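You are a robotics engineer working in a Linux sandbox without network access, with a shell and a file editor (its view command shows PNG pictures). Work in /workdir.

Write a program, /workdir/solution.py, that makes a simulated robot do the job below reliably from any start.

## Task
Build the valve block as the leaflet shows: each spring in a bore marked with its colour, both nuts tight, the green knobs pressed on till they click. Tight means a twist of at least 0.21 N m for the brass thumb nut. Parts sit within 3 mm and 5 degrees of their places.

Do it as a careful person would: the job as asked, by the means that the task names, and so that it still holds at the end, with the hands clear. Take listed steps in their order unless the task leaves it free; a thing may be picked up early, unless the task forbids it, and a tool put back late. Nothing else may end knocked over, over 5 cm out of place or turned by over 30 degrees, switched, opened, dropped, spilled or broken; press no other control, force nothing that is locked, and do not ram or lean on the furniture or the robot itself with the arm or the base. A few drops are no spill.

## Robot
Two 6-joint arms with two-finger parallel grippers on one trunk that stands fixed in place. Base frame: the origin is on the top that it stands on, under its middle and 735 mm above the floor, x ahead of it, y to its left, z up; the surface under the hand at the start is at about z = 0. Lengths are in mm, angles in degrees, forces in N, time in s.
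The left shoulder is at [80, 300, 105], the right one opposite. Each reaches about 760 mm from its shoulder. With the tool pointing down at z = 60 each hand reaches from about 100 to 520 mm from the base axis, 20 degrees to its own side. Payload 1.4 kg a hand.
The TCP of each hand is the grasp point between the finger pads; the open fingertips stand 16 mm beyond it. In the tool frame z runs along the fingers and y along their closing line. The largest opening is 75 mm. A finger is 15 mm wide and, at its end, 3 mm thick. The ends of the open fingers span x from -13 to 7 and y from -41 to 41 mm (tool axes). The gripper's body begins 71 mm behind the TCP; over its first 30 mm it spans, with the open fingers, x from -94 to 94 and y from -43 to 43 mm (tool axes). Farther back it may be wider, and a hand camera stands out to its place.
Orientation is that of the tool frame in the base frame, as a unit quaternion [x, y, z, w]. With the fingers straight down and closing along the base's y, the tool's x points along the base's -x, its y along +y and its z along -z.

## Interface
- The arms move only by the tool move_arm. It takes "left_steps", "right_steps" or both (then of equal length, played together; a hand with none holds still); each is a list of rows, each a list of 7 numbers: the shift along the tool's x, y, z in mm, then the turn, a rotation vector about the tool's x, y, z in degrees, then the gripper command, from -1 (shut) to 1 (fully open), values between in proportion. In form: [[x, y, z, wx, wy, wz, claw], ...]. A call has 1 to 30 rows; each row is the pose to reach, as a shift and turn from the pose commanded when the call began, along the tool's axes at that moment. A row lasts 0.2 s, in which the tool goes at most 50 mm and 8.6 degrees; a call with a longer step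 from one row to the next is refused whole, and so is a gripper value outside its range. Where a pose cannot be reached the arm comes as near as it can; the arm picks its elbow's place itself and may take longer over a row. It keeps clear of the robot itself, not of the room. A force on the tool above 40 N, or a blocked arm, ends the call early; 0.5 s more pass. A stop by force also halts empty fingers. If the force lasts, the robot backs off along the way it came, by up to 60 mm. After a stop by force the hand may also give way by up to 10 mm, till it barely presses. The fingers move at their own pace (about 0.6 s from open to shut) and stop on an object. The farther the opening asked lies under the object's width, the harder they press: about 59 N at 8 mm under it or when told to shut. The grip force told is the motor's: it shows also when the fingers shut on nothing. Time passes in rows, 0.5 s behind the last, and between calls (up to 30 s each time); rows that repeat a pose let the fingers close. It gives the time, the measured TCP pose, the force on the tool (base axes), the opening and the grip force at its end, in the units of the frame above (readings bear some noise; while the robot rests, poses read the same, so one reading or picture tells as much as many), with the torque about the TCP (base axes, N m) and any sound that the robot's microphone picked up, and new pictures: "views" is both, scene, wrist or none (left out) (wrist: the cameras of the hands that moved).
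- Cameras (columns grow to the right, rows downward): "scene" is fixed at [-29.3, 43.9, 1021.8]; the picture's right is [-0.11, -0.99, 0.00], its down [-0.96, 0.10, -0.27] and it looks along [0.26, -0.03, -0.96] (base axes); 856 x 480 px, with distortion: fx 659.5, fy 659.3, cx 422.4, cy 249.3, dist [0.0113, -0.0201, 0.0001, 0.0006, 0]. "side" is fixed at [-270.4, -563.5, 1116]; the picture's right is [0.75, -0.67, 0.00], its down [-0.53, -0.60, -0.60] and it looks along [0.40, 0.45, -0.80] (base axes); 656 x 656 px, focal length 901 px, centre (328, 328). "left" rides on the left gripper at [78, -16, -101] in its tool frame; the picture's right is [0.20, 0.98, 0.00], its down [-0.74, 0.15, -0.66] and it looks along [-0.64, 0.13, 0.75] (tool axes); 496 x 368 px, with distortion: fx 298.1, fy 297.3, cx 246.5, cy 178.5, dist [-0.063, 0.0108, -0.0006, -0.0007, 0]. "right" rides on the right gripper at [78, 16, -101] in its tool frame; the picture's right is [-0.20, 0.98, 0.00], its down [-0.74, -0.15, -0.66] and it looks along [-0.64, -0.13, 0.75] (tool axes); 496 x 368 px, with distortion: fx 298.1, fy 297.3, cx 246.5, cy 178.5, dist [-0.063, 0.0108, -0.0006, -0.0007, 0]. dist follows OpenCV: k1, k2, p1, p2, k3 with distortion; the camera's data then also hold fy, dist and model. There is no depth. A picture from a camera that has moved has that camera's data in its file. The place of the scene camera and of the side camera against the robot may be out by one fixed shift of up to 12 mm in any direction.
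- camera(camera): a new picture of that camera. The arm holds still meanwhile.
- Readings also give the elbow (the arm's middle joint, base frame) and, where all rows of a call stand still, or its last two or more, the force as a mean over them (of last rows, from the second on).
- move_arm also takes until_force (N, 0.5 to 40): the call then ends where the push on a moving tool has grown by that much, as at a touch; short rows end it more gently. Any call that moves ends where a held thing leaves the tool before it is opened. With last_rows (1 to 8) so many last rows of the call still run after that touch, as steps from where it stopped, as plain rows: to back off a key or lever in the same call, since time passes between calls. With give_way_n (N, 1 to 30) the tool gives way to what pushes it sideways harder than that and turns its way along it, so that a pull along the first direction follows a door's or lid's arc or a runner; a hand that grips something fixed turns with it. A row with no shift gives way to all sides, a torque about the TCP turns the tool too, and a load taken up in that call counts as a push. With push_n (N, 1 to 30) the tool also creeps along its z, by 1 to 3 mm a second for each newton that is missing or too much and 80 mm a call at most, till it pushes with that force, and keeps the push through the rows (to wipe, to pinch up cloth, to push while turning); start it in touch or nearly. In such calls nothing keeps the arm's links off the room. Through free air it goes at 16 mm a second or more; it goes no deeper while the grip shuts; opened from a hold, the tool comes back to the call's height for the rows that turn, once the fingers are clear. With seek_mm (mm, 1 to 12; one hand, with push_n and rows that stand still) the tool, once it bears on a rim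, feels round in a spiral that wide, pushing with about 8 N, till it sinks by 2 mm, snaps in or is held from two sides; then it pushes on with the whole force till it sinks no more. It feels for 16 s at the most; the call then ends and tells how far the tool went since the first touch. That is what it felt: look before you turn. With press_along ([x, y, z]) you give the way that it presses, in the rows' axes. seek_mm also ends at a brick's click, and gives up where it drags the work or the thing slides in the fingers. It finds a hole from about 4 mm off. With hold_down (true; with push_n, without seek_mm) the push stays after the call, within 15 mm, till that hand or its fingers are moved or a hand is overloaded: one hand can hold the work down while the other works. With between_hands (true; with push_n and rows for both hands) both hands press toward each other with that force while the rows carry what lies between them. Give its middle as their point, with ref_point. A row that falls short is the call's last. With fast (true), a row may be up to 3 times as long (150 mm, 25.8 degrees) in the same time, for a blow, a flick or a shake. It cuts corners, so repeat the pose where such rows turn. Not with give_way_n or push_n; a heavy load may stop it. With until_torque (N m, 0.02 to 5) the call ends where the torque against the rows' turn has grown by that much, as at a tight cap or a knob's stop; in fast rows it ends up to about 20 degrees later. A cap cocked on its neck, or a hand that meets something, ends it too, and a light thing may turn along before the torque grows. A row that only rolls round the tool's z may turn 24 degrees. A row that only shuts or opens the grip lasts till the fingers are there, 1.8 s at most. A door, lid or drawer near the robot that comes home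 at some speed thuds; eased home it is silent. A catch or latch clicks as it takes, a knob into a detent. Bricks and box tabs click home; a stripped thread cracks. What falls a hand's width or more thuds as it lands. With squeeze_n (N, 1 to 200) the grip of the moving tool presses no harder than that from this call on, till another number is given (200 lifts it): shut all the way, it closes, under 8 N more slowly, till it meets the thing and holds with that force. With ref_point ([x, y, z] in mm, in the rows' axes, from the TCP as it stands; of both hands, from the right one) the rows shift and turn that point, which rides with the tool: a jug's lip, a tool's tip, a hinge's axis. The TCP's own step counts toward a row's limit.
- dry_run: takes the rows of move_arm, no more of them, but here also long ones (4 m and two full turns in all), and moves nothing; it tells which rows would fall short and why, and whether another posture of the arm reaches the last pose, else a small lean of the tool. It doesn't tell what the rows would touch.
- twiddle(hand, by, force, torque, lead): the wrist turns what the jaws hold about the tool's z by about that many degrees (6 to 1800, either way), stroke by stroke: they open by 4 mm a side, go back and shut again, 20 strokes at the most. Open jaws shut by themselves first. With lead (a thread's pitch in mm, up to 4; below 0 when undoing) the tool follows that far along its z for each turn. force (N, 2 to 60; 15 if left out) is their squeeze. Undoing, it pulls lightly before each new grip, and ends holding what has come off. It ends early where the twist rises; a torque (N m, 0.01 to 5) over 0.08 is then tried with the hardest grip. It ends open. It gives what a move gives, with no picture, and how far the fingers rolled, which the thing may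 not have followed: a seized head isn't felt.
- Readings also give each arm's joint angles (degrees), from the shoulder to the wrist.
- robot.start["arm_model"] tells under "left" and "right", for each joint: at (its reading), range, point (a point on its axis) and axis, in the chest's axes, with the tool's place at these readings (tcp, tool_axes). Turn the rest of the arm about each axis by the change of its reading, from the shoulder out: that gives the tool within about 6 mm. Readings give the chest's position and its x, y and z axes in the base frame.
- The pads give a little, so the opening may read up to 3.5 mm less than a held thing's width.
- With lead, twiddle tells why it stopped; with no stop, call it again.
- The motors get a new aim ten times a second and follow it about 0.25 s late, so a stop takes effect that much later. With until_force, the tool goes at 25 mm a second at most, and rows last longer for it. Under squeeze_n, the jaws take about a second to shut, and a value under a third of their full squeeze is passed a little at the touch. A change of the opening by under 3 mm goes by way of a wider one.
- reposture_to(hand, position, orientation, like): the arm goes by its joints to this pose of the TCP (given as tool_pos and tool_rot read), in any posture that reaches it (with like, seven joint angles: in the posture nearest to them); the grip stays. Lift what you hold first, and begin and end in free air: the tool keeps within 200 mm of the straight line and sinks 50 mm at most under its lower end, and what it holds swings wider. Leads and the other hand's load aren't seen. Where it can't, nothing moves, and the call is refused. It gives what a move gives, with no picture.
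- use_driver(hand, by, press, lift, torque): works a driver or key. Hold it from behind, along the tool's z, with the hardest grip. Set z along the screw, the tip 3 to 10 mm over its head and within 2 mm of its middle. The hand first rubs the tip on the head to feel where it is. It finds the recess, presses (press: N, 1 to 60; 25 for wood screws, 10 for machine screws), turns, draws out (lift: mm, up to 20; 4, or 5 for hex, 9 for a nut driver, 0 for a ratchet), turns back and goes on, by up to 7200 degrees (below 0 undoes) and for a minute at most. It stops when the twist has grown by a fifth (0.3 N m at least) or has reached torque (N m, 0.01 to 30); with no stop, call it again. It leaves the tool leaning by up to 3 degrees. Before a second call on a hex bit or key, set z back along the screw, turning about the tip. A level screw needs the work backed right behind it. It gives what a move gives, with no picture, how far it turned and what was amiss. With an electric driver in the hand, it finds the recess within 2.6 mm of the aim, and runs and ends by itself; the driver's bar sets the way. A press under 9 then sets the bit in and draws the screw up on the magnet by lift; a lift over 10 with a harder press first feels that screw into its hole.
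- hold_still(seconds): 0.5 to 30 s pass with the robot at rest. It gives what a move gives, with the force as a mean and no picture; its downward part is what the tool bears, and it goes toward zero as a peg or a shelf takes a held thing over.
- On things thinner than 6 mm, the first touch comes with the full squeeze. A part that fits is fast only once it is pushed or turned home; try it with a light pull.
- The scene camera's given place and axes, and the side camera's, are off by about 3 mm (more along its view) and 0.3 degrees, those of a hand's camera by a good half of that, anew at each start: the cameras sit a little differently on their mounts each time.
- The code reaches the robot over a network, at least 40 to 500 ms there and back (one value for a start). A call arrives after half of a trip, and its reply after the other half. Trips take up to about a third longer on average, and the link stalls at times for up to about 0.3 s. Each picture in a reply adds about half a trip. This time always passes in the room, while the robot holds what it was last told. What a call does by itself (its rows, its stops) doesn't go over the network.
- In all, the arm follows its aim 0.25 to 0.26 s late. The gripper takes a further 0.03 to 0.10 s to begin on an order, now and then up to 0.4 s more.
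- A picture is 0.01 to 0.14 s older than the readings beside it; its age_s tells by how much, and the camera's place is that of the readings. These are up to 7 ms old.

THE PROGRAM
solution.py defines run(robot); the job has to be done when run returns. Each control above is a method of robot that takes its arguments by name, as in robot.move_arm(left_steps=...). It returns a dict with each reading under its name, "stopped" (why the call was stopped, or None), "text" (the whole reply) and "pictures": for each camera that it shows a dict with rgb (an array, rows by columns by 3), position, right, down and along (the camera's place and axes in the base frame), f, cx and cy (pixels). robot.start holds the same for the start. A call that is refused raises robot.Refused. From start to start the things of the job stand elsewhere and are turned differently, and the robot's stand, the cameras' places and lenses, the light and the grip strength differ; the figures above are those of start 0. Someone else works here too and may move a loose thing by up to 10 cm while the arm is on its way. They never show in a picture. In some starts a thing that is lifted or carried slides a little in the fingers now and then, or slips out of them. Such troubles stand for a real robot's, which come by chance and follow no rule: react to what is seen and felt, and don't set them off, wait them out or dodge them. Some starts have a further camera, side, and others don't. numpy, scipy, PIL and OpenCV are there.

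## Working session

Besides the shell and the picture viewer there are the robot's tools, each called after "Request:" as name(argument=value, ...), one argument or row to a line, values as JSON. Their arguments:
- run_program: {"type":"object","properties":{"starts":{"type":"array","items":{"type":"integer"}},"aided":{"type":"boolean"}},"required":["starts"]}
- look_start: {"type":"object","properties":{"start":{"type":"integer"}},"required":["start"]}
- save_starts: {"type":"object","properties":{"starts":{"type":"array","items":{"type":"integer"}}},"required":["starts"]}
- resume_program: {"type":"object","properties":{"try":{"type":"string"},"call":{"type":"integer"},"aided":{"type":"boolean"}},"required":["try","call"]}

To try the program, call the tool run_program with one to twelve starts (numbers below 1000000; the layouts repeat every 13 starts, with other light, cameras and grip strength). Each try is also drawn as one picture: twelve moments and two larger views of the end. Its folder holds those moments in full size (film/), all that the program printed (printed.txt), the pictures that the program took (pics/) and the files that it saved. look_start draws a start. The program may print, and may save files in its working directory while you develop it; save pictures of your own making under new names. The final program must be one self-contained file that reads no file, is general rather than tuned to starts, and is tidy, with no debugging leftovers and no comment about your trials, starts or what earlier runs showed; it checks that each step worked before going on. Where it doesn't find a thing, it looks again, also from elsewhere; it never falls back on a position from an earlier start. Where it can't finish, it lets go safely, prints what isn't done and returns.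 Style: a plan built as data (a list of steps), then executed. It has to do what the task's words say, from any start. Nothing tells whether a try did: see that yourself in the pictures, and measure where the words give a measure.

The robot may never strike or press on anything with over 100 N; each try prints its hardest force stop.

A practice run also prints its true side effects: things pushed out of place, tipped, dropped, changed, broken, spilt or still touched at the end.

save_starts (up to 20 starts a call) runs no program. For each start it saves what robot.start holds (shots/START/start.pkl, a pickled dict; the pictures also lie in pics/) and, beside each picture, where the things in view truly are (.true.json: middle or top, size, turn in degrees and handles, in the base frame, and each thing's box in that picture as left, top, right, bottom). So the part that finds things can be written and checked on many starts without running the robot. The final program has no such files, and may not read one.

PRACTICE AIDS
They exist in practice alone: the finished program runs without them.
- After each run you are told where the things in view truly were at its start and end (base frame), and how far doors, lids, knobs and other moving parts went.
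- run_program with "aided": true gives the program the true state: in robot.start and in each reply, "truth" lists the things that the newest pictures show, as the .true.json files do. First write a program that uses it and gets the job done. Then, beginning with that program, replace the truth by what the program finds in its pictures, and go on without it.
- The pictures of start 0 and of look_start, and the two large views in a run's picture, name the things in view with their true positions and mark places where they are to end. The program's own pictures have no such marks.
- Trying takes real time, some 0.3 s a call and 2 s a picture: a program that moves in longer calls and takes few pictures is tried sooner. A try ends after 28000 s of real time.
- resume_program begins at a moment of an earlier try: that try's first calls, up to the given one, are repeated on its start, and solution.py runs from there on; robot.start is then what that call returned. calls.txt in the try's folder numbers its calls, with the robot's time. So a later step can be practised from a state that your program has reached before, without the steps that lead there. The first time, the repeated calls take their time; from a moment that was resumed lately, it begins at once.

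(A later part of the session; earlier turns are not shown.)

```bash
cd /workdir && cat src/c_space.py src/d_arm.py src/e_block.py
```

```text
# ---------------------------------------------------------------- room to move

def solid(F, hx, hy, hz, round_by=0.0):
    """A box about F with half sizes hx, hy, hz, grown in its x-y plane by round_by (so also a cylinder)."""
    return np.r_[F[:3, :3].ravel(), F[:3, 3], hx, hy, hz, round_by]


def rod(a, b, radius):
    a, b = np.asarray(a, float), np.asarray(b, float)
    return solid(frame(axes_along(b - a), (a + b) / 2), 0, 0, norm(b - a) / 2, radius)


def axes_along(z):
    z = unit(np.asarray(z, float))
    x = unit(np.cross((0.0, 1.0, 0.0) if abs(z[1]) < 0.9 else (1.0, 0.0, 0.0), z))
    return np.array([x, np.cross(z, x), z]).T


def distances(points, solids):
    """Signed distance of each point from the nearest solid."""
    if not len(solids):
        return np.full(len(points), 1e3)
    S = np.asarray(solids)
    local = np.abs((points[None] - S[:, None, 9:12]) @ S[:, :9].reshape(-1, 3, 3)) - S[:, None, 12:15]
    x, y, z = local[..., 0], local[..., 1], local[..., 2]
    flat = np.hypot(np.maximum(x, 0), np.maximum(y, 0)) + np.minimum(np.maximum(x, y), 0) - S[:, 15:]
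    return (np.hypot(np.maximum(flat, 0), np.maximum(z, 0)) + np.minimum(np.maximum(flat, z), 0)).min(0)


def near_solids(solids, centre, reach):
    S = np.asarray(solids).reshape(-1, 16)
    return S[np.linalg.norm(S[:, 9:12] - centre, axis=1) - np.linalg.norm(S[:, 12:15], axis=1) - S[:, 15] < reach]


FULL_OPENING = 75.0
# A finger's cross sections in the tool frame: z, front x, back x, thickness.
FINGER = np.array([(16, 6, -7, 3), (9, 7, -13, 4), (0, 7, -19, 5), (-11, 7, -25, 6.8), (-20, 7, -30, 10.5),
                   (-31, 7, -36, 15), (-42, 8, -44, 19.5), (-53, 8, -60, 24), (-62, 9, -94, 24)], float)
FINGER_POINTS = np.array([(x, y, z) for z, front, back, thick in FINGER for y in (0.0, thick)
                          for x in np.linspace(front, back, int((front - back) / 9) + 2)])
HAND_BODY = np.array([(x, y, -81, 10) for x in np.linspace(2, -84, 6) for y in np.linspace(-34, 34, 5)], float)
MAST = [rod((0, 0, 0), (0, 0, 100), 58), rod((0, -4, 100), (-220, -8, 700), 30)]


def hand_balls(hand, width):
    """Balls (x, y, z, radius) in the tool frame that stand for the fingers, the gripper's body and the camera."""
    one = FINGER_POINTS + (0, width / 2, 0)
    points = np.vstack([one, one * (1, -1, 1)])
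    y = -16 * SIDE[hand]
    return np.vstack([np.c_[points, np.zeros(len(points))], HAND_BODY,
                      [(86, y, -110, 19), (50, y / 2, -112, 9), (-44, 0, -110, 36), (-80, 0, -92, 20)]])


def link_balls(hand, q):
    """Balls in the base frame for the wrist and the forearm."""
    _, p, axes = chain(hand, q)
    along = [p[2] + (p[3] - p[2]) * t for t in (0.0, 0.35, 0.7, 1.0)]
    return np.c_[np.array(along + [p[4], p[4] + 68 * axes[4]]), (50, 42, 42, 45, 40, 46)]


def own_solids(hand, q):
    _, p, _ = chain(hand, q)
    return [rod(p[0] * (1, 1, 0), p[0] + (0, 0, 35), 52), rod(p[1], p[2], 38)]


def arm_solids(hand, q):
    F, p, axes = chain(hand, q)
    return [own_solids(hand, q)[0], rod(p[1], p[2] + 40 * unit(p[2] - p[1]), 75), rod(p[2], p[3], 80),
            rod(p[3], p[4] + 80 * axes[4], 75), solid(F @ shift(0, 0, -80), 120, 85, 120)]


def gripper_mask(view, mount, width, margin=4):
    """1 where the hand's camera looks past its own gripper."""
    mask = np.zeros(view.rgb.shape[:2], np.uint8)
    to_camera = inv(mount)
    pieces = [[(x, y, z) for x in (11, -60) for y in (-46, 46) for z in (-61, -100)]]
    for s in (1, -1):
        for a, b in zip(FINGER[:-1], FINGER[1:]):
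            pieces.append([(x, s * (width / 2 + y), z) for z, front, back, thick in (a, b)
                           for x in (front, max(back + 3, -45)) for y in (0, thick - 0.5)])
    for piece in pieces:
        uv = view.pixels(apply(to_camera, piece))
        cv2.fillConvexPoly(mask, cv2.convexHull(np.round(uv).astype(np.int32)), 1)
    return 1.0 - cv2.dilate(mask, cv2.getStructuringElement(cv2.MORPH_ELLIPSE, (2 * margin + 1,) * 2)).astype(np.float32)


def finger_outline(width, eye):
    """The open fingers' silhouette in the tool frame, as seen from eye."""
    outline = Outline()
    edges = (((6.5, 2.55, 14), (7, 5.7, -6), 10, 1), ((7, 6.55, -12), (7, 20.7, -46), 16, 1), ((-13, -0.15, 8), (-42, 0.15, -40), 20, -1))
    for s in (1, -1):
        for a, b, n, way in edges:
            a, b = ((np.array(p) + (0, width / 2, 0)) * (1, s, 1) for p in (a, b))
            out = unit(np.cross(b - a, eye - a))
            face = unit(np.cross(out, b - a))
            outline.line(a, b, out * np.sign(out[1] * s * way), n, "light", 1, face * np.sign(face @ (eye - a)))
        outline.add((6, s * (width / 2 + 1.2), 15.2), UP, "light", 1, np.array([1.0, 0.0, 0.0]), 5.0)
    return outline
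# ---------------------------------------------------------------- one arm

FRICTION_BAND = np.radians([0.24, 0.72, 0.58, 0.38, 0.36, 0.41])
JOINT_STIFFNESS = np.array([80.0, 80.0, 80.0, 10.0, 10.0, 10.0]) * 1000


class Trouble(Exception):
    """A step did not work."""


class Arm:
    """Keeps the commanded pose and maps between true poses and what the motors read."""

    def __init__(self, robot, hand):
        self.robot, self.hand = robot, hand
        self.offset, self.base = np.zeros(6), np.zeros(3)
        self.first_mount = self.mount = self.find_mount(robot.start)
        self.command = read_pose(robot.start, hand)
        self.lead = np.zeros(6)
        self.opening = FULL_OPENING
        self.gain = 1.0
        self.held, self.grip = None, None
        self.take_readings(robot.start)

    def find_mount(self, reply):
        """The camera's true place in the tool frame, from how the open fingers show in its picture."""
        picture = reply["pictures"][self.hand]
        given = inv(read_pose(reply, self.hand)) @ View(picture).pose
        fit = fit_outline(View(picture, given), lambda eye: finger_outline(reply[self.hand + "_width"], eye), frame(),
                          (3, 3, 3, 0.002, 0.002, 0.002), (10, 7, 4, 2.5, 2))
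        return inv(fit.pose) @ given if fit.share > 0.5 else given

    def take_readings(self, reply):
        pose, angles = read_pose(reply, self.hand), read_joints(self.hand, reply[self.hand + "_joint angles"])
        pose[:3, :3] = rot(0.6 * gap(pose, forward(self.hand, angles))[3:]) @ pose[:3, :3]
        q = inverse(self.hand, pose)
        self.read = angles if q is None else angles + wrap(q - angles)
        self.width = reply[self.hand + "_width"]
        self.reply = reply

    @property
    def q(self):
        return self.read + self.offset

    @property
    def pose(self):
        return self.pose_at(self.q)

    def pose_at(self, q):
        return shift(*self.base) @ forward(self.hand, q)

    def solve(self, F, margin=0.025):
        """True joint angles for a true pose, or None if the joints don't allow it."""
        q = inverse(self.hand, shift(*-self.base) @ F)
        return q if q is not None and joint_margin(q - self.offset) > margin else None

    def line(self, goal, step=15.0, start=None):
        """Joint angles along the straight way to a pose."""
        start = self.pose if start is None else start
        d = gap(start, goal)
        n = int(max(norm(d[:3]) / step, norm(d[3:]) / (step * 0.004))) + 1
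        path = [self.solve(nudge(start, d * k / n), 0.0) for k in range(1, n + 1)]
        return None if any(q is None for q in path) else path

    def sweep(self, goal, start=None, pace=1.0):
        """Joint angles along the joints' own way to a posture, eased at both ends."""
        start = self.q if start is None else start
        poses = [forward(self.hand, start + (goal - start) * t) for t in np.linspace(0, 1, 9)]
        steps = np.array([gap(a, b) for a, b in zip(poses, poses[1:])])
        size = 8 / pace * max(np.linalg.norm(steps[:, :3], axis=1).max() / 36, np.linalg.norm(steps[:, 3:], axis=1).max() / 0.105)
        shares = np.ones(int(size) + 1) if size < 1.5 else np.r_[0.5, np.ones(int(size)), 0.5]
        return [start + (goal - start) * t for t in np.cumsum(shares) / shares.sum()]

    def balls(self, width=None, part=None, grip=None):
        """The hand, and the part that it holds or would hold, as balls in the tool frame."""
        part, grip = (self.held, self.grip) if part is None else (part, grip)
        balls = hand_balls(self.hand, max(self.width, self.opening) if width is None else width)
        if part is None:
            return balls
        load = part.balls()
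        return np.vstack([balls, np.c_[apply(grip, load[:, :3]), load[:, 3]]])

    def aims(self, path, push):
        """What to tell the motors so that the soft, rubbing joints follow the path and press down by push."""
        out, last = [], self.q
        weight = self.held.weight if self.held else 0.0
        for q, force in zip(path, np.broadcast_to(push, len(path))):
            self.lead = np.clip(self.lead + (q - last) / 0.002, -1, 1)
            spring = jacobian(self.hand, q)[2] * (weight - force) / JOINT_STIFFNESS
            aim = q - self.offset + FRICTION_BAND * self.lead + spring
            out.append(forward(self.hand, np.clip(aim, JOINT_LOW + 0.002, JOINT_HIGH - 0.002)))
            last = q
        return out

    def play(self, poses, look=False, **options):
        """Sends poses as the motors are to read them; gives the last reply."""
        rows, last = [], self.command
        for pose in poses:
            d = gap(last, pose)
            n = int(max(norm(d[:3]) / 47, norm(d[3:]) / 0.14)) + 1
            rows += [nudge(last, d * k / n) for k in range(1, n + 1)]
            last = pose
        claw = 2 * self.opening / FULL_OPENING - 1
        while rows:
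            n = 1
            while n < min(30, len(rows)) and norm(gap(self.command, rows[n])[3:]) < 2.6:
                n += 1
            part, rows = rows[:n], rows[n:]
            steps = [inv(self.command) @ pose for pose in part]
            steps = [[float(a) for a in (*D[:3, 3], *np.degrees(rot_vec(D[:3, :3])), claw)] for D in steps]
            views = "wrist" if look and not rows else "none"
            reply = self.robot.move_arm(**{self.hand + "_steps": steps}, views=views, **options)
            self.take_readings(reply)
            self.command = part[-1]
            if reply["stopped"] or "out of reach" in reply["text"]:
                self.regain_command()
                raise Trouble("the %s arm was stopped: %s" % (self.hand, reply["stopped"] or "out of reach"))
        return self.reply

    def regain_command(self):
        """After the robot has moved by itself, sets its commanded pose to where the tool stands."""
        self.command, self.lead = forward(self.hand, self.read), np.zeros(6)
        try:
            self.take_readings(self.robot.reposture_to(
                hand=self.hand, position=[float(a) for a in self.command[:3, 3]],
                orientation=[float(a) for a in Rotation.from_matrix(self.command[:3, :3]).as_quat()]))
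        except self.robot.Refused:
            pass

    def follow(self, path, push=0.0, look=False, **options):
        """Moves along a path of true joint angles; with look, gives the picture at its end."""
        if path is None:
            raise Trouble("the %s arm cannot go that way" % self.hand)
        aims = self.aims(path, push)
        reply = self.play(aims + aims[-1:] * look, look, **options)
        return self.view(reply["pictures"][self.hand]) if look else None

    def look(self):
        reply = self.robot.camera(camera=self.hand)
        return self.view(reply["pictures"][self.hand])

    def view(self, picture):
        view = View(picture, self.pose @ self.mount)
        view.arm, view.read = self, self.read
        view.free = gripper_mask(view, self.mount, self.width)
        self.gain = view.balance(self.gain)
        return view
# ---------------------------------------------------------------- the valve body
# Its frame lies in the middle of its top face, x along the row of bores, z up.

BODY_HEIGHT = 49.5
HALF_LENGTH, HALF_WIDTH = 116.0, 25.0
BORES = (np.arange(4) - 1.5) * 38.0
STUDS, STUD_HEIGHT = (-100.0, 100.0), 30.0
TOP_MARKS = np.array([(x, y, 0.0) for x in BORES for y in (-19.5, 19.5)])
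ACROSS = np.array([0.0, 1.0, 0.0])


def plate_edges(outline, z, channel, sign, weight=1.0):
    for s in (1, -1):
        outline.line((-112, s * HALF_WIDTH, z), (112, s * HALF_WIDTH, z), (0, s, 0), 28, channel, sign, weight=weight)
        outline.line((s * HALF_LENGTH, -22, z), (s * HALF_LENGTH, 22, z), (s, 0, 0), 10, channel, sign, weight=weight)
    return outline


def body_outline(colours, covered=False):
    outline = Outline()
    for x, colour in zip(BORES, colours):
        for s in (1, -1):
            outline.patch((x, s * 25.1, -10), (12, 0, 0), (0, 0, 6.2), 8, 4, colour, -1, face=s * ACROSS)
            if not covered:
                outline.patch((x, s * 19.5, 0), (12, 0, 0), (0, 3.5, 0), 8, 3, colour, -1)
    return outline


def coloured_spots(view):
    spots = [(centre, "red") for centre, _, _ in blobs(view.channel("redness") * view.free > 0.22, 14, 4000)]
    return spots + [(centre, "blue") for centre, _, _ in blobs(view.channel("blueness") * view.free > 0.14, 14, 4000)]


def search_body(view):
    """Looks for the two rows of colour marks anywhere in a picture; gives the body's fit and its bores' colours."""
    spots = coloured_spots(view)
    if len(spots) < 8:
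        return None
    uv, names = np.array([s[0] for s in spots]), np.array([s[1] for s in spots])
    flat = view.on_plane(uv, BODY_HEIGHT)[:, :2] @ (1, 1j)
    model, found = TOP_MARKS[:, :2] @ (1, 1j), {}
    for i, j in zip(*np.nonzero((np.abs(np.abs(flat[:, None] - flat) - 39) < 12) & (names[:, None] == names))):
        expected = flat[i] + (model - model[2]) * (flat[j] - flat[i]) / 39j
        for _ in range(3):
            apart = np.abs(expected[:, None] - flat)
            pick, close = apart.argmin(1), apart.min(1) < 13
            if close.sum() < 5:
                break
            basis = np.c_[TOP_MARKS[:, :2], np.ones(8)]
            expected = basis @ np.linalg.lstsq(basis[close], flat[pick[close]], rcond=None)[0]
        if close.all() and len(set(pick)) == 8 and (names[pick[::2]] == names[pick[1::2]]).all():
            found[tuple(pick)] = None
    best = None
    for pick in map(list, found):
        middle, along = flat[pick].mean(), flat[pick[6:]].sum() - flat[pick[:2]].sum()
        start = frame(rot_z(np.angle(along)), (middle.real, middle.imag, BODY_HEIGHT))
        start = fit_points(view, TOP_MARKS, uv[pick], start, (60, 60, 60, 0.2, 0.2, 0.3))
        colours = [str(name) for name in names[pick[::2]]]
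        fit = fit_outline(view, body_outline(colours), start, (30, 30, 30, 0.15, 0.15, 0.2), (3, 2.5, 2))
        if fit.count > 120 and tilt_of(fit.pose) < 0.4 and (best is None or fit.count > best[0].count):
            best = fit, colours
    return best
```

```bash
cd /workdir && cat src/f_calibrate.py src/g_search.py src/h_parts.py src/i_bench.py
```

```text
# ---------------------------------------------------------------- calibrating the arms on what they see

JOINT_PLAY = np.radians([0.1, 0.06, 0.06, 0.08, 0.08, 0.25])
ARM_DOUBT = np.r_[np.radians([1.2, 1, 1.2, 4, 2, 4]), 4, 5, 4, 0.5, 0.5, 0.5, np.radians([0.25, 0.25, 0.25])]


class Sighting:
    """A thing that stands level, as fitted in one picture; kept in the camera's frame."""

    def __init__(self, view, thing, fit):
        R = np.kron(np.eye(2), view.pose[:3, :3])
        self.view, self.thing, self.seen = view, thing, inv(view.pose) @ fit.pose
        self.doubt = np.linalg.inv(R.T @ fit.info @ R + np.diag([1e-4] * 3 + [0.1] * 3))


def arm_effects(arm, read, point):
    """How a thing at point seems to move with the joints' offsets, the arm's place and the camera's mount."""
    F, points, axes = chain(arm.hand, read + arm.offset)
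    R, point = F[:3, :3].T, point - arm.base
    return np.vstack([np.hstack([np.cross(axes, point - points), axes]), np.eye(3, 6), np.hstack([R, 0 * R]),
                      np.hstack([np.cross(R, point - apply(F, arm.mount[:3, 3])), R])]).T


def replace_view(view):
    view.pose = view.arm.pose_at(view.read + view.arm.offset) @ view.arm.mount


def arm_prior(arm):
    """Readings are about right in place, though not in angle, where the hand hangs straight ahead of its shoulder."""
    A = np.eye(15)
    A[6:9, :6] = jacobian(arm.hand, inverse(arm.hand, tool_down(arm_base(arm.hand) + (320, 0, 0), 0.0)))[:3]
    W = A.T * ARM_DOUBT ** -2.0 @ A
    return W, -W @ np.r_[arm.offset, arm.base, gap(arm.first_mount, arm.mount)]


def calibrate(arms, sightings):
    """Adjusts the arms' errors and the things' places until all sightings agree."""
    things = list(dict.fromkeys(s.thing for s in sightings))
    size = 30 + 3 * len(things)
    for turn in range(10):
        H, g = 1e-5 * np.eye(size), np.zeros(size)
        for k, arm in enumerate(arms.values()):
            own = slice(15 * k, 15 * k + 15)
            H[own, own], g[own] = arm_prior(arm)
        for s in sightings:
            replace_view(s.view)
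            seen, R = s.view.pose @ s.seen, np.kron(np.eye(2), s.view.pose[:3, :3])
            effects = arm_effects(s.view.arm, s.view.read, seen[:3, 3])
            W = np.linalg.inv(R @ s.doubt @ R.T + effects[:, :6] * JOINT_PLAY ** 2 @ effects[:, :6].T
                              + np.diag([0.05] * 3 + [1e-6] * 3))
            miss, J = gap(seen, s.thing.pose), np.zeros((6, size))
            k, n = 15 * list(arms).index(s.view.arm.hand), 30 + 3 * things.index(s.thing)
            J[:, k:k + 15], J[[0, 1, 5], [n, n + 1, n + 2]] = effects, -1
            if turn > 3:
                W = W / (1 + miss @ W @ miss / 12)
            H, g = H + J.T @ W @ J, g + J.T @ W @ miss
        x = np.linalg.solve(H, g)
        for arm, change in zip(arms.values(), x[:30].reshape(2, 15)):
            arm.offset, arm.base, arm.mount = arm.offset + change[:6], arm.base + change[6:9], nudge(arm.mount, change[9:])
        for thing, change in zip(things, x[30:].reshape(-1, 3)):
            thing.pose = nudge(thing.pose, np.r_[change[:2], 0, 0, 0, change[2]])
# ---------------------------------------------------------------- searching the bench

class Grid:
    """Cells on the bench between two corners."""

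    def __init__(self, low, high, cell):
        self.low, self.cell = np.array(low, float), cell
        self.x, self.y = (np.arange(a, b, cell) for a, b in zip(low, high))
        self.shape = (len(self.x), len(self.y))

    def points(self, z, window=(slice(None), slice(None))):
        return np.stack(np.broadcast_arrays(self.x[window[0], None], self.y[None, window[1]], float(z)), -1)

    def index(self, P):
        return tuple(np.clip(np.round((P[..., k] - self.low[k]) / self.cell), 0, self.shape[k] - 1).astype(int) for k in (0, 1))

    def window(self, view):
        """The cells that a picture may show, no more than 55 degrees from straight below its camera."""
        w, h = view.size
        eye = view.pose[:3, 3]
        corners = view.on_plane(np.array([(0, 0), (w, 0), (0, h), (w, h), (w / 2, 0)], float), 0.0)
        corners = np.clip(np.vstack([corners, eye]), eye - 1.43 * eye[2], eye + 1.43 * eye[2])
        return tuple(slice(a, b + 1) for a, b in zip(self.index(corners.min(0)), self.index(corners.max(0))))


class Plane:
    """A picture laid onto a level plane, for taking means over rings."""

    def __init__(self, view, grid, window, z):
        self.view, self.grid, self.window, self.z = view, grid, window, z
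        rows, columns = (w.stop - w.start for w in window)
        x, y = (grid.low[k] + grid.cell * (window[k].start + 4 * np.arange(-(-n // 4)) + 1.5) for k, n in enumerate((rows, columns)))
        coarse = view.project(np.stack(np.broadcast_arrays(x[:, None], y, float(z)), -1)).astype(np.float32)
        self.uv = cv2.resize(coarse, None, fx=4, fy=4, interpolation=cv2.INTER_LINEAR)[:rows, :columns]
        self.seen, self.laid = self.lay(view.free), {}

    def at(self, z):
        return Plane(self.view, self.grid, self.window, z)

    def lay(self, image):
        return cv2.remap(image, self.uv, None, cv2.INTER_LINEAR)

    def mean(self, channel, inner, outer, power=1):
        """The mean of a channel over a ring about each cell; what the picture does not show counts as usual."""
        if channel not in self.laid:
            image = self.view.channel(channel)
            self.laid[channel] = np.where(self.seen > 0.9, self.lay(image), np.median(image[:180:6, ::6]))
        r = np.arange(-int(outer / self.grid.cell), int(outer / self.grid.cell) + 1) * self.grid.cell
        r = np.hypot(r[:, None], r)
        kernel = np.clip(np.minimum(r - inner + 3 * (inner == 0), outer - r) / self.grid.cell + 0.5, 0, 1)
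        return cv2.filter2D(self.laid[channel] ** power, -1, (kernel / kernel.sum()).astype(np.float32))

    def scatter(self, channel, inner, outer):
        return np.sqrt(np.maximum(self.mean(channel, inner, outer, 2) - self.mean(channel, inner, outer) ** 2, 0))


def least(*terms):
    return np.clip(np.minimum.reduce(terms), 0, 1)


def liner_score(top):
    rim, warmth = top.mean("sheen", 8.5, 11), top.mean("warmth", 8.5, 11)
    return least((rim - top.mean("sheen", 0, 6)) / 25, (rim - top.mean("sheen", 14, 17)) / 12,
                 (top.mean("warmth", 14, 17) - warmth) / 22, (26 - warmth) / 10)


def knob_score(top):
    green, around = top.mean("greenness", 0, 8), top.mean("greenness", 16, 20)
    return least(green / 0.1, (green - around) / 0.15, 2 - 3 * top.scatter("greenness", 0, 8) / np.maximum(green, 1e-3))


def nut_score(top):
    brass = top.mean("brassness", 6, 10.5)
    return least((brass - top.mean("brassness", 17, 20)) / 0.12, 2 - 5 * top.scatter("brassness", 6, 10.5) / np.maximum(brass, 1e-3),
                 2 - top.scatter("brassness", 17, 20) / 0.03)


def spring_score(top, channel, level):
    middle = top.at(top.z - 6)
    colour, around = middle.mean(channel, 0, 6), middle.mean(channel, 14, 18)
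    return least((colour - level) / 0.1, (colour - around) / 0.15, 2 - middle.scatter(channel, 14, 18) / 0.05)


def spool_score(top):
    planes = [top.at(top.z - drop) for drop in (4, 20, 36)]
    return least(*[(plane.mean("brassness", 0, 3) - 0.11) / 0.06 for plane in planes],
                 top.at(top.z - 48).mean("cork", 11, 16) / 0.4)


def mosaic(views, grid, z, channel):
    """Per cell: the sum of a channel over the pictures, and how many of them show the cell."""
    total, count = np.zeros(grid.shape, np.float32), np.zeros(grid.shape, np.float32)
    for view in views:
        window = grid.window(view)
        plane = Plane(view, grid, window, z)
        total[window] += plane.lay(view.channel(channel)) * plane.seen
        count[window] += plane.seen
    return total, count


def search_plate(image, grid):
    """The best place for a plate's shape in a map of its colour: (score, x, y, yaw)."""
    r = np.arange(-int(135 / grid.cell), int(135 / grid.cell) + 1) * grid.cell
    best = (0.0, 0.0, 0.0, 0.0)
    for yaw in np.radians(np.arange(0, 180, 3)):
        along = np.abs(r[:, None] * math.cos(yaw) + r * math.sin(yaw))
        across = np.abs(r * math.cos(yaw) - r[:, None] * math.sin(yaw))
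        inside = (along < HALF_LENGTH - 2) & (across < HALF_WIDTH - 2) & ((across > 12) | (along > 70))
        around = (along < HALF_LENGTH + 14) & (across < HALF_WIDTH + 14) & ((along > HALF_LENGTH + 4) | (across > HALF_WIDTH + 4))
        score = cv2.filter2D(image, -1, (inside / inside.sum() - 1.5 * around / around.sum()).astype(np.float32),
                             borderType=cv2.BORDER_REPLICATE)
        i, j = np.unravel_index(score.argmax(), grid.shape)
        best = max(best, (float(score[i, j]), grid.x[i], grid.y[j], yaw))
    return best


def search(views, grid, z, score, radius):
    """Where the pictures agree that a thing's top is, on the plane z: a list of (score, x, y), best first."""
    total, count = np.zeros(grid.shape, np.float32), np.zeros(grid.shape, np.float32)
    for view in views:
        window = grid.window(view)
        if min(w.stop - w.start for w in window) < 10:
            continue
        plane = Plane(view, grid, window, z)
        seen = cv2.erode(plane.seen, np.ones((int(1.6 * radius / grid.cell) | 1,) * 2)) > 0.99
        value = score(plane) * seen
        total[window] += (0.9 * cv2.dilate(value, np.ones((int(5 / grid.cell) | 1,) * 2)) + 0.1 * value) * seen
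        count[window] += seen
    total = cv2.GaussianBlur(total / (count + 0.3), (0, 0), 1.5 / grid.cell)
    found = []
    while total.max() > 0.15 and len(found) < 12:
        i, j = np.unravel_index(total.argmax(), grid.shape)
        found.append((float(total[i, j]), grid.x[i], grid.y[j]))
        cv2.circle(total, (int(j), int(i)), int(max(1.6 * radius, 15) / grid.cell), 0, -1)
    return found
# ---------------------------------------------------------------- the parts
# A part's frame lies in the middle of its foot, z up.

class Kind:
    """steps: (height of the top, radius) of each round section, or None for a plate; rest: where its foot lies when
    it waits; score: how a picture laid on the plane of its top is judged."""

    def __init__(self, name, count, height, weight, steps=None, rest=0.0, score=None):
        self.name, self.count, self.height, self.weight = name, count, height, weight
        self.steps, self.rest, self.score = steps, rest, score
        self.radius = max(r for _, r in steps) if steps else HALF_WIDTH


KINDS = {kind.name: kind for kind in (
    Kind("liner", 4, 44.0, 0.8, [(44.0, 12.5)], 0.0, liner_score),
    Kind("red spring", 2, 18.0, 0.0, [(18.0, 7.0)], 20.0, lambda top: spring_score(top, "redness", 0.15)),
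    Kind("blue spring", 2, 18.0, 0.0, [(18.0, 7.0)], 20.0, lambda top: spring_score(top, "blueness", 0.0)),
    Kind("spool", 4, 63.0, 0.4, [(30.0, 7.5), (63.0, 3.5)], 5.0, spool_score),
    Kind("gasket", 1, 2.0, 0.3, rest=14.0),
    Kind("cover", 1, 12.0, 3.0),
    Kind("nut", 2, 10.0, 0.3, [(10.0, 13.0)], 0.0, lambda top: nut_score(top.at(top.z - 2))),
    Kind("knob", 4, 15.0, 0.1, [(15.0, 11.0)], 0.0, lambda top: knob_score(top.at(top.z - 6))))}


class Part:
    def __init__(self, kind, pose):
        self.kind, self.pose, self.weight = kind, pose, kind.weight
        self.seat = None

    @property
    def middle(self):
        return apply(self.pose, (0, 0, self.kind.height / 2))

    def solids(self):
        if not self.kind.steps:
            return [solid(self.pose @ shift(z=self.kind.height / 2), HALF_LENGTH, HALF_WIDTH, self.kind.height / 2)]
        return [solid(self.pose @ shift(z=top / 2), 0, 0, top / 2, radius) for top, radius in self.kind.steps]

    def balls(self):
        """Points on its skin, in its own frame, as balls of no size."""
        if self.kind.steps:
            points = np.vstack([ring(8) * radius + (0, 0, z) for top, radius in self.kind.steps for z in (0, top / 2, top)])
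        else:
            points = np.array([(x, y, z) for x in np.linspace(-HALF_LENGTH, HALF_LENGTH, 15)
                               for y in (-HALF_WIDTH, 0, HALF_WIDTH) for z in (0, self.kind.height)])
        return np.c_[points, np.zeros(len(points))]


class Body:
    """The valve body, and the colour that each bore is marked with."""

    def __init__(self, pose, colours):
        self.pose, self.colours = pose, colours

    def solids(self):
        return [solid(self.pose @ shift(z=-BODY_HEIGHT / 2), HALF_LENGTH, HALF_WIDTH + 3, BODY_HEIGHT / 2)] + [
            solid(self.pose @ shift(x, 0, STUD_HEIGHT / 2), 0, 0, STUD_HEIGHT / 2, 4.0) for x in STUDS]
# ---------------------------------------------------------------- the bench, and ways across it

BENCH = ((-130.0, -900.0), (720.0, 900.0))
CORK_HEIGHT, STRANGER_HEIGHT = 20.0, 55.0
ARM_PLATES = [solid(shift(*arm_base(hand)[:2], 2), 37, 102, 2) for hand in HANDS]


def disc(radius, cell):
    return cv2.getStructuringElement(cv2.MORPH_ELLIPSE, (2 * int(round(radius / cell)) + 1,) * 2)


class Bench:
    """What is known to stand on the bench: the body, the parts, and a height map of everything else."""

    def __init__(self, arms):
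        self.arms, self.body, self.parts = arms, None, []
        self.grid = Grid(*BENCH, 5.0)
        self.bare = self.field = None

    def chart(self, views):
        """Whatever is neither bare wood nor a known thing gets a height: racks are low, small strangers taller,
        and the large ones, leaflets among them, rise from their edge as steeply as a leaflet leans."""
        grid = self.grid
        wood = (mosaic(views, grid, 0.0, "wood")[0] > 0.7).astype(np.uint8)
        _, labels, stats, _ = cv2.connectedComponentsWithStats(cv2.erode(wood, np.ones((3, 3))), connectivity=4)
        self.bare = (cv2.dilate((labels == 1 + stats[1:, 4].argmax()).astype(np.uint8), np.ones((7, 7))) & wood) > 0
        cork, count = mosaic(views, grid, 16.0, "cork")
        cork = cv2.morphologyEx((cork > 0.5 * count + 0.01).astype(np.uint8), cv2.MORPH_CLOSE, disc(10, grid.cell))
        beside = cv2.dilate(self.bare.astype(np.uint8), disc(55, grid.cell)) > 0
        cork = (cork > 0) & ~self.bare & beside
        known = distances(grid.points(2.0).reshape(-1, 3), self.footprints()).reshape(grid.shape) < 13
        strange = ~self.bare & ~known & (cv2.dilate(cork.astype(np.uint8), disc(10, grid.cell)) == 0)
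        strange = ndimage.binary_opening(strange, np.ones((2, 2))).astype(np.uint8)
        _, labels, stats, _ = cv2.connectedComponentsWithStats(strange)
        depth = (cv2.distanceTransform(strange, cv2.DIST_L2, 5) - 0.5) * grid.cell
        slope = np.minimum(1.9 * depth + 3, np.where(grid.x[:, None] > 380, 290, 110))
        height = np.where(stats[labels, 4] * grid.cell ** 2 > 200 ** 2, slope, STRANGER_HEIGHT) * strange
        self.height = np.maximum(height, CORK_HEIGHT * cork)
        levels = (np.arange(66) + 0.5) * grid.cell
        self.field = (ndimage.distance_transform_edt(levels > self.height[..., None]) - 0.5).astype(np.float32) * grid.cell

    def footprints(self):
        out = []
        for s in MAST[:1] + ARM_PLATES + [s for thing in [self.body] + self.parts for s in thing.solids()]:
            flat = solid(frame(rot_z(math.atan2(s[3], s[0])), (s[9], s[10], 0)), s[12], s[13], 50, s[15])
            out.append(flat)
        return out

    def obstacles(self, arm, skip=()):
        other = self.arms["left" if arm.hand == "right" else "right"]
        things = [t for t in [self.body] + self.parts if t is not None and t not in skip and t is not arm.held]
        return np.array(MAST + ARM_PLATES + arm_solids(other.hand, other.q) + [s for t in things for s in t.solids()])

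    def from_strangers(self, points):
        if self.field is None:
            return points[:, 2] - 80.0
        cells = np.c_[points[:, :2] - self.grid.low, points[:, 2] - self.grid.cell / 2] / self.grid.cell
        above = np.maximum(points[:, 2] - self.field.shape[2] * self.grid.cell, 0)
        return ndimage.map_coordinates(self.field, cells.T, order=1, mode="nearest") + above

    def room(self, arm, q, balls, obstacles):
        """How far the arm at q, with these balls for its hand and load, stays from everything but the bare bench."""
        F, links = arm.pose_at(q), link_balls(arm.hand, q)
        P = np.vstack([apply(F, balls[:, :3]), links[:, :3] + arm.base])
        radius = np.r_[balls[:, 3], links[:, 3]]
        if (P[:, 2] - radius).min() < 0.4:
            return -1.0
        own = distances(P[:len(balls)] - arm.base, own_solids(arm.hand, q)) - balls[:, 3]
        return float(min((np.minimum(distances(P, obstacles), self.from_strangers(P)) - radius).min(), own.min()))

    def way(self, arm, goal, margin=18.0):
        """Joint angles along a free way to the posture goal, or None."""
        balls, obstacles = arm.balls(), self.obstacles(arm)
        ends = [self.room(arm, q, balls, obstacles) for q in (arm.q, goal)]
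        poses = [arm.pose_at(q) for q in (arm.q, goal)]

        def free(a, b):
            for q in arm.sweep(b, a, 0.5):
                F = arm.pose_at(q)
                need = min(margin, *[end - 2 + 0.15 * norm(gap(F, G) * (1, 1, 1, 80, 80, 80)) for end, G in zip(ends, poses)])
                lowest = (apply(F, balls[:, :3])[:, 2] - balls[:, 3]).min()
                if min(lowest, self.room(arm, q, balls, obstacles)) < need:
                    return False
            return True

        def raised(q, by):
            tucked = np.r_[q[0], np.radians([-30, 20, 84]), q[4:]]
            q = q + by * np.radians([0, -10, -6, 0, 0, 0]) if by < 3 else tucked
            return np.clip(q, JOINT_LOW + arm.offset + 0.04, JOINT_HIGH + arm.offset - 0.04)

        routes = [[], [raised((arm.q + goal) / 2, 1)], [raised(arm.q, 1), raised(goal, 1)], [raised(arm.q, 2), raised(goal, 2)],
                  [raised(arm.q, 1), raised(arm.q, 3), raised(goal, 3), raised(goal, 1)]]
        chance = np.random.default_rng(0)
        for k in range(150):
            pair = [raised(q + chance.normal(0, (0.25, 0.2, 0.2, 0.2, 0.3, 0.7)), chance.uniform(0, 3.5)) for q in (arm.q, goal)]
            routes.append([pair[:1], pair[1:], pair][k % 3])
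        for vias in routes:
            stops = [arm.q] + vias + [goal]
            if all(self.room(arm, q, balls, obstacles) > margin for q in vias) and all(map(free, stops, stops[1:])):
                return [q for a, b in zip(stops, stops[1:]) for q in arm.sweep(b, a)]
        return None

    def viewpoints(self, arm, target, ranges, pitches=(0, 15, 30), margin=25.0):
        """Free postures from which the hand's camera has a clear sight of target, a little ahead of the fingers."""
        balls, obstacles, found = arm.balls(), self.obstacles(arm), []
        eye = arm.mount[:3, 3]
        ray = unit(np.array([0.0, 0.0, 55.0]) - eye)
        for reach in ranges:
            for pitch in np.radians(pitches):
                for yaw in np.radians(np.arange(0, 360, 15)):
                    F = tool_down((0, 0, 0), yaw, pitch)
                    F[:3, 3] = target - apply(F, eye + reach * ray)
                    q = arm.solve(F, 0.05)
                    if q is not None and self.room(arm, q, balls, obstacles) > margin:
                        sight = target + np.outer(np.arange(45, reach, 12), unit(apply(F, eye) - target))
                        if distances(sight, obstacles).min() > 3:
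                            found.append(q)
        return found
```

```bash
cd /workdir && cat src/j_survey.py exp/dev.py exp/e4.py dv.py build.py; ls; ls runs; cat shots/0/pics/000_scene.true.json | head -c 2500
```

```text
# ---------------------------------------------------------------- looking round

# Postures of the left arm in degrees, without its first joint; the right arm's are their mirror images.
TUCKED, WIDE, OUTWARD = (-34, 26, 82, -36, 105), (-2, 0, 82, -35, 105), (-8, 2, 84, 0, 0)
PARKED = (100, (-5, 8, 80, 0, 0))
FIRST_ROUND = ([(turn, WIDE) for turn in (100, 70, 40, 10, -20, -45, -68)] + [(turn, OUTWARD) for turn in (-50, -15, 20, 55)]
               + [(turn, TUCKED) for turn in (-78, -45, -10, 30, 70, 115)])


def posture(arm, turn, rest):
    s = SIDE[arm.hand]
    return np.radians(np.array([turn, *rest]) * (s, 1, 1, 1, s, s)) + arm.offset


class Scout:
    """Finds the body and the parts with the hands' cameras, and calibrates the arms on them."""

    def __init__(self, bench):
        self.bench, self.arms = bench, bench.arms
        self.views, self.sightings = [], []

    def go(self, arm, goal, look=False):
        other = self.arms["left" if arm.hand == "right" else "right"]
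        if np.abs(other.q - posture(other, *PARKED))[:3].max() > 0.35:
            self.park(other)
        return arm.follow(self.bench.way(arm, goal), look=look)

    def park(self, arm):
        arm.follow(self.bench.way(arm, posture(arm, *PARKED)))

    def look_round(self):
        for arm in self.arms.values():
            arm.opening = 2.0
            arm.follow(arm.sweep(np.r_[arm.q[0], posture(arm, *PARKED)[1:]]))
            arm.follow(arm.sweep(posture(arm, *PARKED)))
        for arm in self.arms.values():
            self.views += [arm.follow(arm.sweep(posture(arm, *stop)), look=True) for stop in FIRST_ROUND]

    def note_body(self, view):
        """Searches a picture for the body, without help from earlier ones."""
        found = search_body(view)
        if found:
            fit, colours = found
            if self.bench.body is None:
                self.bench.body = Body(frame(rot_z(yaw_of(fit.pose)), (*fit.pose[:2, 3], BODY_HEIGHT)), colours)
            if fit.pose[:3, 0] @ self.bench.body.pose[:3, 0] < 0:
                fit.pose = fit.pose @ frame(rot_z(math.pi))
            self.sightings.append(Sighting(view, self.bench.body, fit))
        return bool(found)

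    def calibrated(self, arm):
        return any(s.view.arm is arm for s in self.sightings)

    def trusted_views(self):
        return [view for view in self.views if self.calibrated(view.arm)]

    def adjust(self):
        """Calibrates, fits the body anew in every picture that shows enough of it, and calibrates again."""
        body = self.bench.body
        calibrate(self.arms, self.sightings)
        views = self.trusted_views()
        self.sightings = [s for s in self.sightings if s.thing is not body]
        for view in views:
            replace_view(view)
            fit = fit_outline(view, body_outline(body.colours), body.pose, (8, 8, 8, 0.03, 0.03, 0.03))
            if fit.count > 50 and fit.share > 0.6:
                self.sightings.append(Sighting(view, body, fit))
        calibrate(self.arms, self.sightings)
        for view in self.views:
            replace_view(view)

    def study_body(self, arm, count=6):
        """Close looks at the body from postures as unlike each other as can be had."""
        target = self.bench.body.pose[:3, 3]
        for ranges in ((210,), (300,), (400,), (480,)):
            choice = self.bench.viewpoints(arm, target, ranges, (0, 15, 30), 40.0)
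            if len(choice) >= 3:
                break
        chosen = []
        while choice and len(chosen) < count:
            apart = [min([norm((q - p) * (2, 2, 2, 2, 2, 1)) for p in chosen] or [abs(q[5])]) for q in choice]
            chosen.append(choice.pop(int(np.argmax(apart))))
        for q in sorted(chosen, key=lambda q: -q[5] * SIDE[arm.hand]):
            self.views.append(self.go(arm, q, look=True))
            self.note_body(self.views[-1])
import pickle, traceback, zlib
np.set_printoptions(precision=2,suppress=True,linewidth=170)
class Logged:
    def __init__(self,robot):
        self.robot=robot; self.start=robot.start; self.Refused=robot.Refused; self.n=0
        self.f=open('log.pkl','wb'); self.put('start',{},robot.start)
    def put(self,name,kw,r):
        pickle.dump((name,kw,r),self.f); self.f.flush()
    def __getattr__(self,name):
        fn=getattr(self.robot,name)
        def call(**kw):
            r=fn(**kw); self.n+=1; self.put(name,kw,r); return r
        return call
def rough_parts(sc):
    b=sc.bench; V=sc.trusted_views(); G=Grid(*BENCH,2.); b.parts=[]
    for k in KINDS.values():
        if k.steps:
            for s,x,y in search(V,G,k.rest+k.height,k.score,k.radius)[:k.count]:
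                if s>.4: b.parts.append(Part(k,shift(x,y,k.rest)))
    G=Grid(*BENCH,4.)
    for name,ch in (('gasket','orange'),('cover','steel')):
        t,n=mosaic(V,G,16,ch); im=t/(n+1e-3)
        im[distances(G.points(25).reshape(-1,3),b.body.solids()).reshape(G.shape)<5]=0
        s,x,y,yaw=search_plate(im,G); b.parts.append(Part(KINDS[name],frame(rot_z(yaw),(x,y,14)))); print(name,round(s,2),x,y,round(np.degrees(yaw)))
    b.chart(V)
def run(robot):
    robot=Logged(robot)
    arms={h:Arm(robot,h) for h in HANDS}; b=Bench(arms); sc=Scout(b)
    sc.look_round()
    for v in sc.views: sc.note_body(v)
    sc.adjust(); rough_parts(sc)
    for a in list(arms.values())[::-1]:
        sc.study_body(a); sc.adjust()
    rough_parts(sc); tags=[]
    for a in arms.values():
        a.opening=45; done=set()
        for p in b.parts:
            if (p.middle[1]>0)!=(a.hand=='left') or p.kind.name in done: continue
            if p.kind.name not in('liner',): done.add(p.kind.name)
            C=b.viewpoints(a,p.middle,(165 if p.kind.steps else 220,),(0,15),10)
            if not C: print('no view',p.kind.name,p.middle); continue
            C.sort(key=lambda q:norm(q-a.q))
            for q in (C[0],C[len(C)//2]):
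                try: sc.go(a,q,look=True); tags.append((robot.n,p.kind.name,p.pose))
                except Trouble as e: print(p.kind.name,e)
    pickle.dump(tags,open('tags.pkl','wb'))
from lib import *
import pickle,glob,os
from scipy.optimize import least_squares
np.set_printoptions(precision=2,suppress=True,linewidth=170)
def load(d):
    if isinstance(d,int): d=glob.glob(f'runs/{d:03d}_*')[0]
    out=[]
    with open(d+'/log.pkl','rb') as f:
        while True:
            try: out.append(pickle.load(f))
            except Exception: return out
class Fake:
    def __init__(s,start): s.start=start
def views_of(L):
    arms={h:Arm(Fake(L[0][2]),h) for h in HANDS}; V=[]
    for n,(name,kw,r) in enumerate(L):
        if 'left_tool_pos' in r:
            for a in arms.values(): a.take_readings(r)
        for h in HANDS:
            if n and h in r.get('pictures',{}):
                v=arms[h].view(r['pictures'][h]); v.n=n; v.width=arms[h].width; V.append(v)
    return arms,V
def sheet(ims,name='v/a.png',cols=4,scale=1):
    ims=[np.clip(i,0,255).astype(np.uint8) for i in ims]; ims=[cv2.cvtColor(i,cv2.COLOR_GRAY2RGB) if i.ndim==2 else i for i in ims]
    ims+=[ims[0]*0]*(-len(ims)%cols)
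    W=np.vstack([np.hstack(ims[i:i+cols]) for i in range(0,len(ims),cols)])
    if scale!=1: W=cv2.resize(W,None,fx=scale,fy=scale,interpolation=cv2.INTER_AREA if scale<1 else cv2.INTER_CUBIC)
    cv2.imwrite(name,W[...,::-1])
def label(im,t,at=(4,14),c=(255,255,0)):
    im=np.ascontiguousarray(np.clip(im,0,255).astype(np.uint8)); cv2.putText(im,str(t),at,0,.5,c,1); return im
def draw_outline(image, view, outline, F, colour=(255, 255, 0), zoom=1):
    shape = outline(apply(inv(F),view.pose[:3,3])) if callable(outline) else outline
    for part in shape.parts:
        for u in view.project(apply(F, part[0])):
            if np.abs(u).max() < 3000:
                cv2.circle(image, tuple(int(a) for a in (u + 0.5) * zoom), 1 if zoom > 1 else 0, colour, -1)
def ortho(V,x0,x1,y0,y1,z=0,res=1.0,how='median'):
    xs=np.arange(x1,x0,-res); ys=np.arange(y1,y0,-res); P=np.stack(list(np.meshgrid(xs,ys,indexing='ij'))+[np.full((len(xs),len(ys)),z)],-1)
    best=np.full(P.shape[:2],-1.); out=np.zeros(P.shape[:2]+(3,),np.float32)
    for v in V:
        uv=v.project(P); ok=v.sees(uv); sc=unit(v.pose[:3,3]-P)[...,2]*ok-(~ok)*5
        m=sc>best; out[m]=sample(v.rgb,uv[m]); best[m]=sc[m]
    return out
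def replay(d,nsurvey=None):
    """calibrated scout from a log"""
    L=load(d); arms,V=views_of(L); b=Bench(arms); sc=Scout(b)
    tags=pickle.load(open(d+'/tags.pkl','rb')) if os.path.exists(d+'/tags.pkl') else []
    sc.views=[v for v in V if (not tags or v.n<tags[0][0])][:nsurvey]
    for v in sc.views: sc.note_body(v)
    sc.adjust(); sc.adjust()
    for v in V:
        replace_view(v); v.free=gripper_mask(v,v.arm.mount,v.width)
    return L,sc,V,tags
def crop(v,p,half=50,zoom=3,im=None):
    u=v.project(np.asarray(p,float)); M=np.array([[zoom,0,(half-u[0])*zoom],[0,zoom,(half-u[1])*zoom]])
    return cv2.warpAffine(v.rgb if im is None else im,M,(int(2*half*zoom),)*2,flags=cv2.INTER_CUBIC)
def closeups():
    D=pickle.load(open('close.pkl','rb'))
    for s,k,P,v in D: v.rgb=v.rgb.astype(np.float32); v.free=v.free.astype(np.float32)
    return D
def residuals(v,o,F,reach=3):
    out=[]
    for part in o.parts:
        at,uv,n,w=match_edges(v,Outline([part]),inv(v.pose)@F,reach); m=w>.5
        if m.sum()<2: out.append(np.nan); continue
        P=apply(F,at[m]); out.append(np.median(((uv[m]-v.project(P))*n[m]).sum(1)*np.linalg.norm(P-v.pose[:3,3],axis=1)/298))
    return out
import sys,glob
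# usage: build.py main.py [last-letter]  -> solution.py
mods=sorted(glob.glob('src/*.py'))
main=sys.argv[1:]
txt=''.join(open(m).read().rstrip('\n')+'\n\n\n' for m in mods+main)
open('solution.py','w').write(txt.rstrip('\n')+'\n')
open('lib.py','w').write(''.join(open(m).read().rstrip('\n')+'\n\n\n' for m in mods))
D.pkl
build.py
close.pkl
dv.py
exp
fits.pkl
kin.py
lib.py
pics
runs
shots
solution.py
src
start0
t1.py
t10.py
t11.py
t12.py
t13.py
t14.py
t15.py
t16.py
t17.py
t18.py
t19.py
t2.py
t20.py
t21.py
t22.py
t23.py
t24.py
t25.py
t3.py
t4.py
t5.py
t6.py
t7.py
t8.py
t9.py
v
002_start2
003_start2
004_start2
005_start2
007_start0
008_start1
008_start10
008_start11
008_start12
008_start2
008_start3
008_start4
008_start5
008_start6
008_start7
008_start8
008_start9
009_start0
009_start10
009_start11
009_start4
009_start5
009_start8
{"time_s": 0.0, "things": [{"name": "valve liner", "centre": [322.0, 127.0, 22.0], "size": [25.0, 25.0, 44.0], "yaw": -74.0, "tilt": 0, "foot_top_z": [0.0, 44.0], "box": [339, 199, 357, 222]}, {"name": "valve spring", "centre": [230.0, -148.0, 29.0], "size": [14.0, 14.0, 18.0], "yaw": -95.0, "tilt": 0, "foot_top_z": [20.0, 38.0], "box": [523, 240, 533, 252]}, {"name": "valve spool", "centre": [286.0, -114.0, 37.0], "size": [15.0, 15.0, 63.0], "yaw": -95.0, "tilt": 0, "foot_top_z": [5.0, 68.0], "box": [495, 204, 506, 222]}, {"name": "valve liner", "centre": [376.0, -85.0, 22.0], "size": [25.0, 25.0, 44.0], "yaw": 2.0, "tilt": 0, "foot_top_z": [0.0, 44.0], "box": [467, 154, 484, 178]}, {"name": "valve spring", "centre": [234.0, -109.0, 29.0], "size": [14.0, 14.0, 18.0], "yaw": -95.0, "tilt": 0, "foot_top_z": [20.0, 38.0], "box": [497, 241, 507, 252]}, {"name": "valve spool", "centre": [282.0, -153.0, 37.0], "size": [15.0, 15.0, 63.0], "yaw": -95.0,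 "tilt": 0, "foot_top_z": [5.0, 68.0], "box": [520, 204, 532, 222]}, {"name": "valve liner", "centre": [226.0, 389.0, 22.0], "size": [25.0, 25.0, 44.0], "yaw": -151.0, "tilt": 0, "foot_top_z": [0.0, 44.0]}, {"name": "valve spring", "centre": [227.0, -188.0, 29.0], "size": [14.0, 14.0, 18.0], "yaw": -95.0, "tilt": 0, "foot_top_z": [20.0, 38.0], "box": [548, 240, 559, 251]}, {"name": "valve spool", "centre": [278.0, -193.0, 37.0], "size": [15.0, 15.0, 63.0], "yaw": -95.0, "tilt": 0, "foot_top_z": [5.0, 68.0], "box": [545, 204, 559, 221]}, {"name": "valve liner", "centre": [307.0, 34.0, 22.0], "size": [25.0, 25.0, 44.0], "yaw": -86.0, "tilt": 0, "foot_top_z": [0.0, 44.0], "box": [398, 202, 415, 224]}, {"name": "valve spring", "centre": [223.0, -228.0, 29.0], "size": [14.0, 14.0, 18.0], "yaw": -95.0, "tilt": 0, "foot_top_z": [20.0, 38.0], "box": [574, 240, 585, 251]}, {"name": "valve spool", "centre": [275.0, -233.0, 37.0], "size": [15.0, 15.0, 63.0], "yaw": -95.0, "tilt": 0, "foot_top_z": [5.0, 68.0], "box": [570, 204, 585, 221]}, {"name": "fibre gasket", "centre": [297.0, 285.0, 15.0], "size": [232.0, 50.0, 2.0], "yaw": -92.0, "tilt": 0, "foot_top_z": [14.0, 16.0], "box": [213, 217, 325, 255]}, {"name": "valve cover", "centre": [238.0, 251.0, 21.0], "size": [232.0, 50.0, 12.0], "yaw": 178.0, "tilt": 2, "foot_top_z": [11.0, 31.0], "box": [255, 197, 292, 346]}, {"name": "spool knob", "centre": [224.0, 231.0, 8.0], "size": [22.0, 22.0, 15.0], "yaw": -61.0, "tilt": 1, "foot_top_z": [0.0, 15.0], "box": [290, 272, 296, 287
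```

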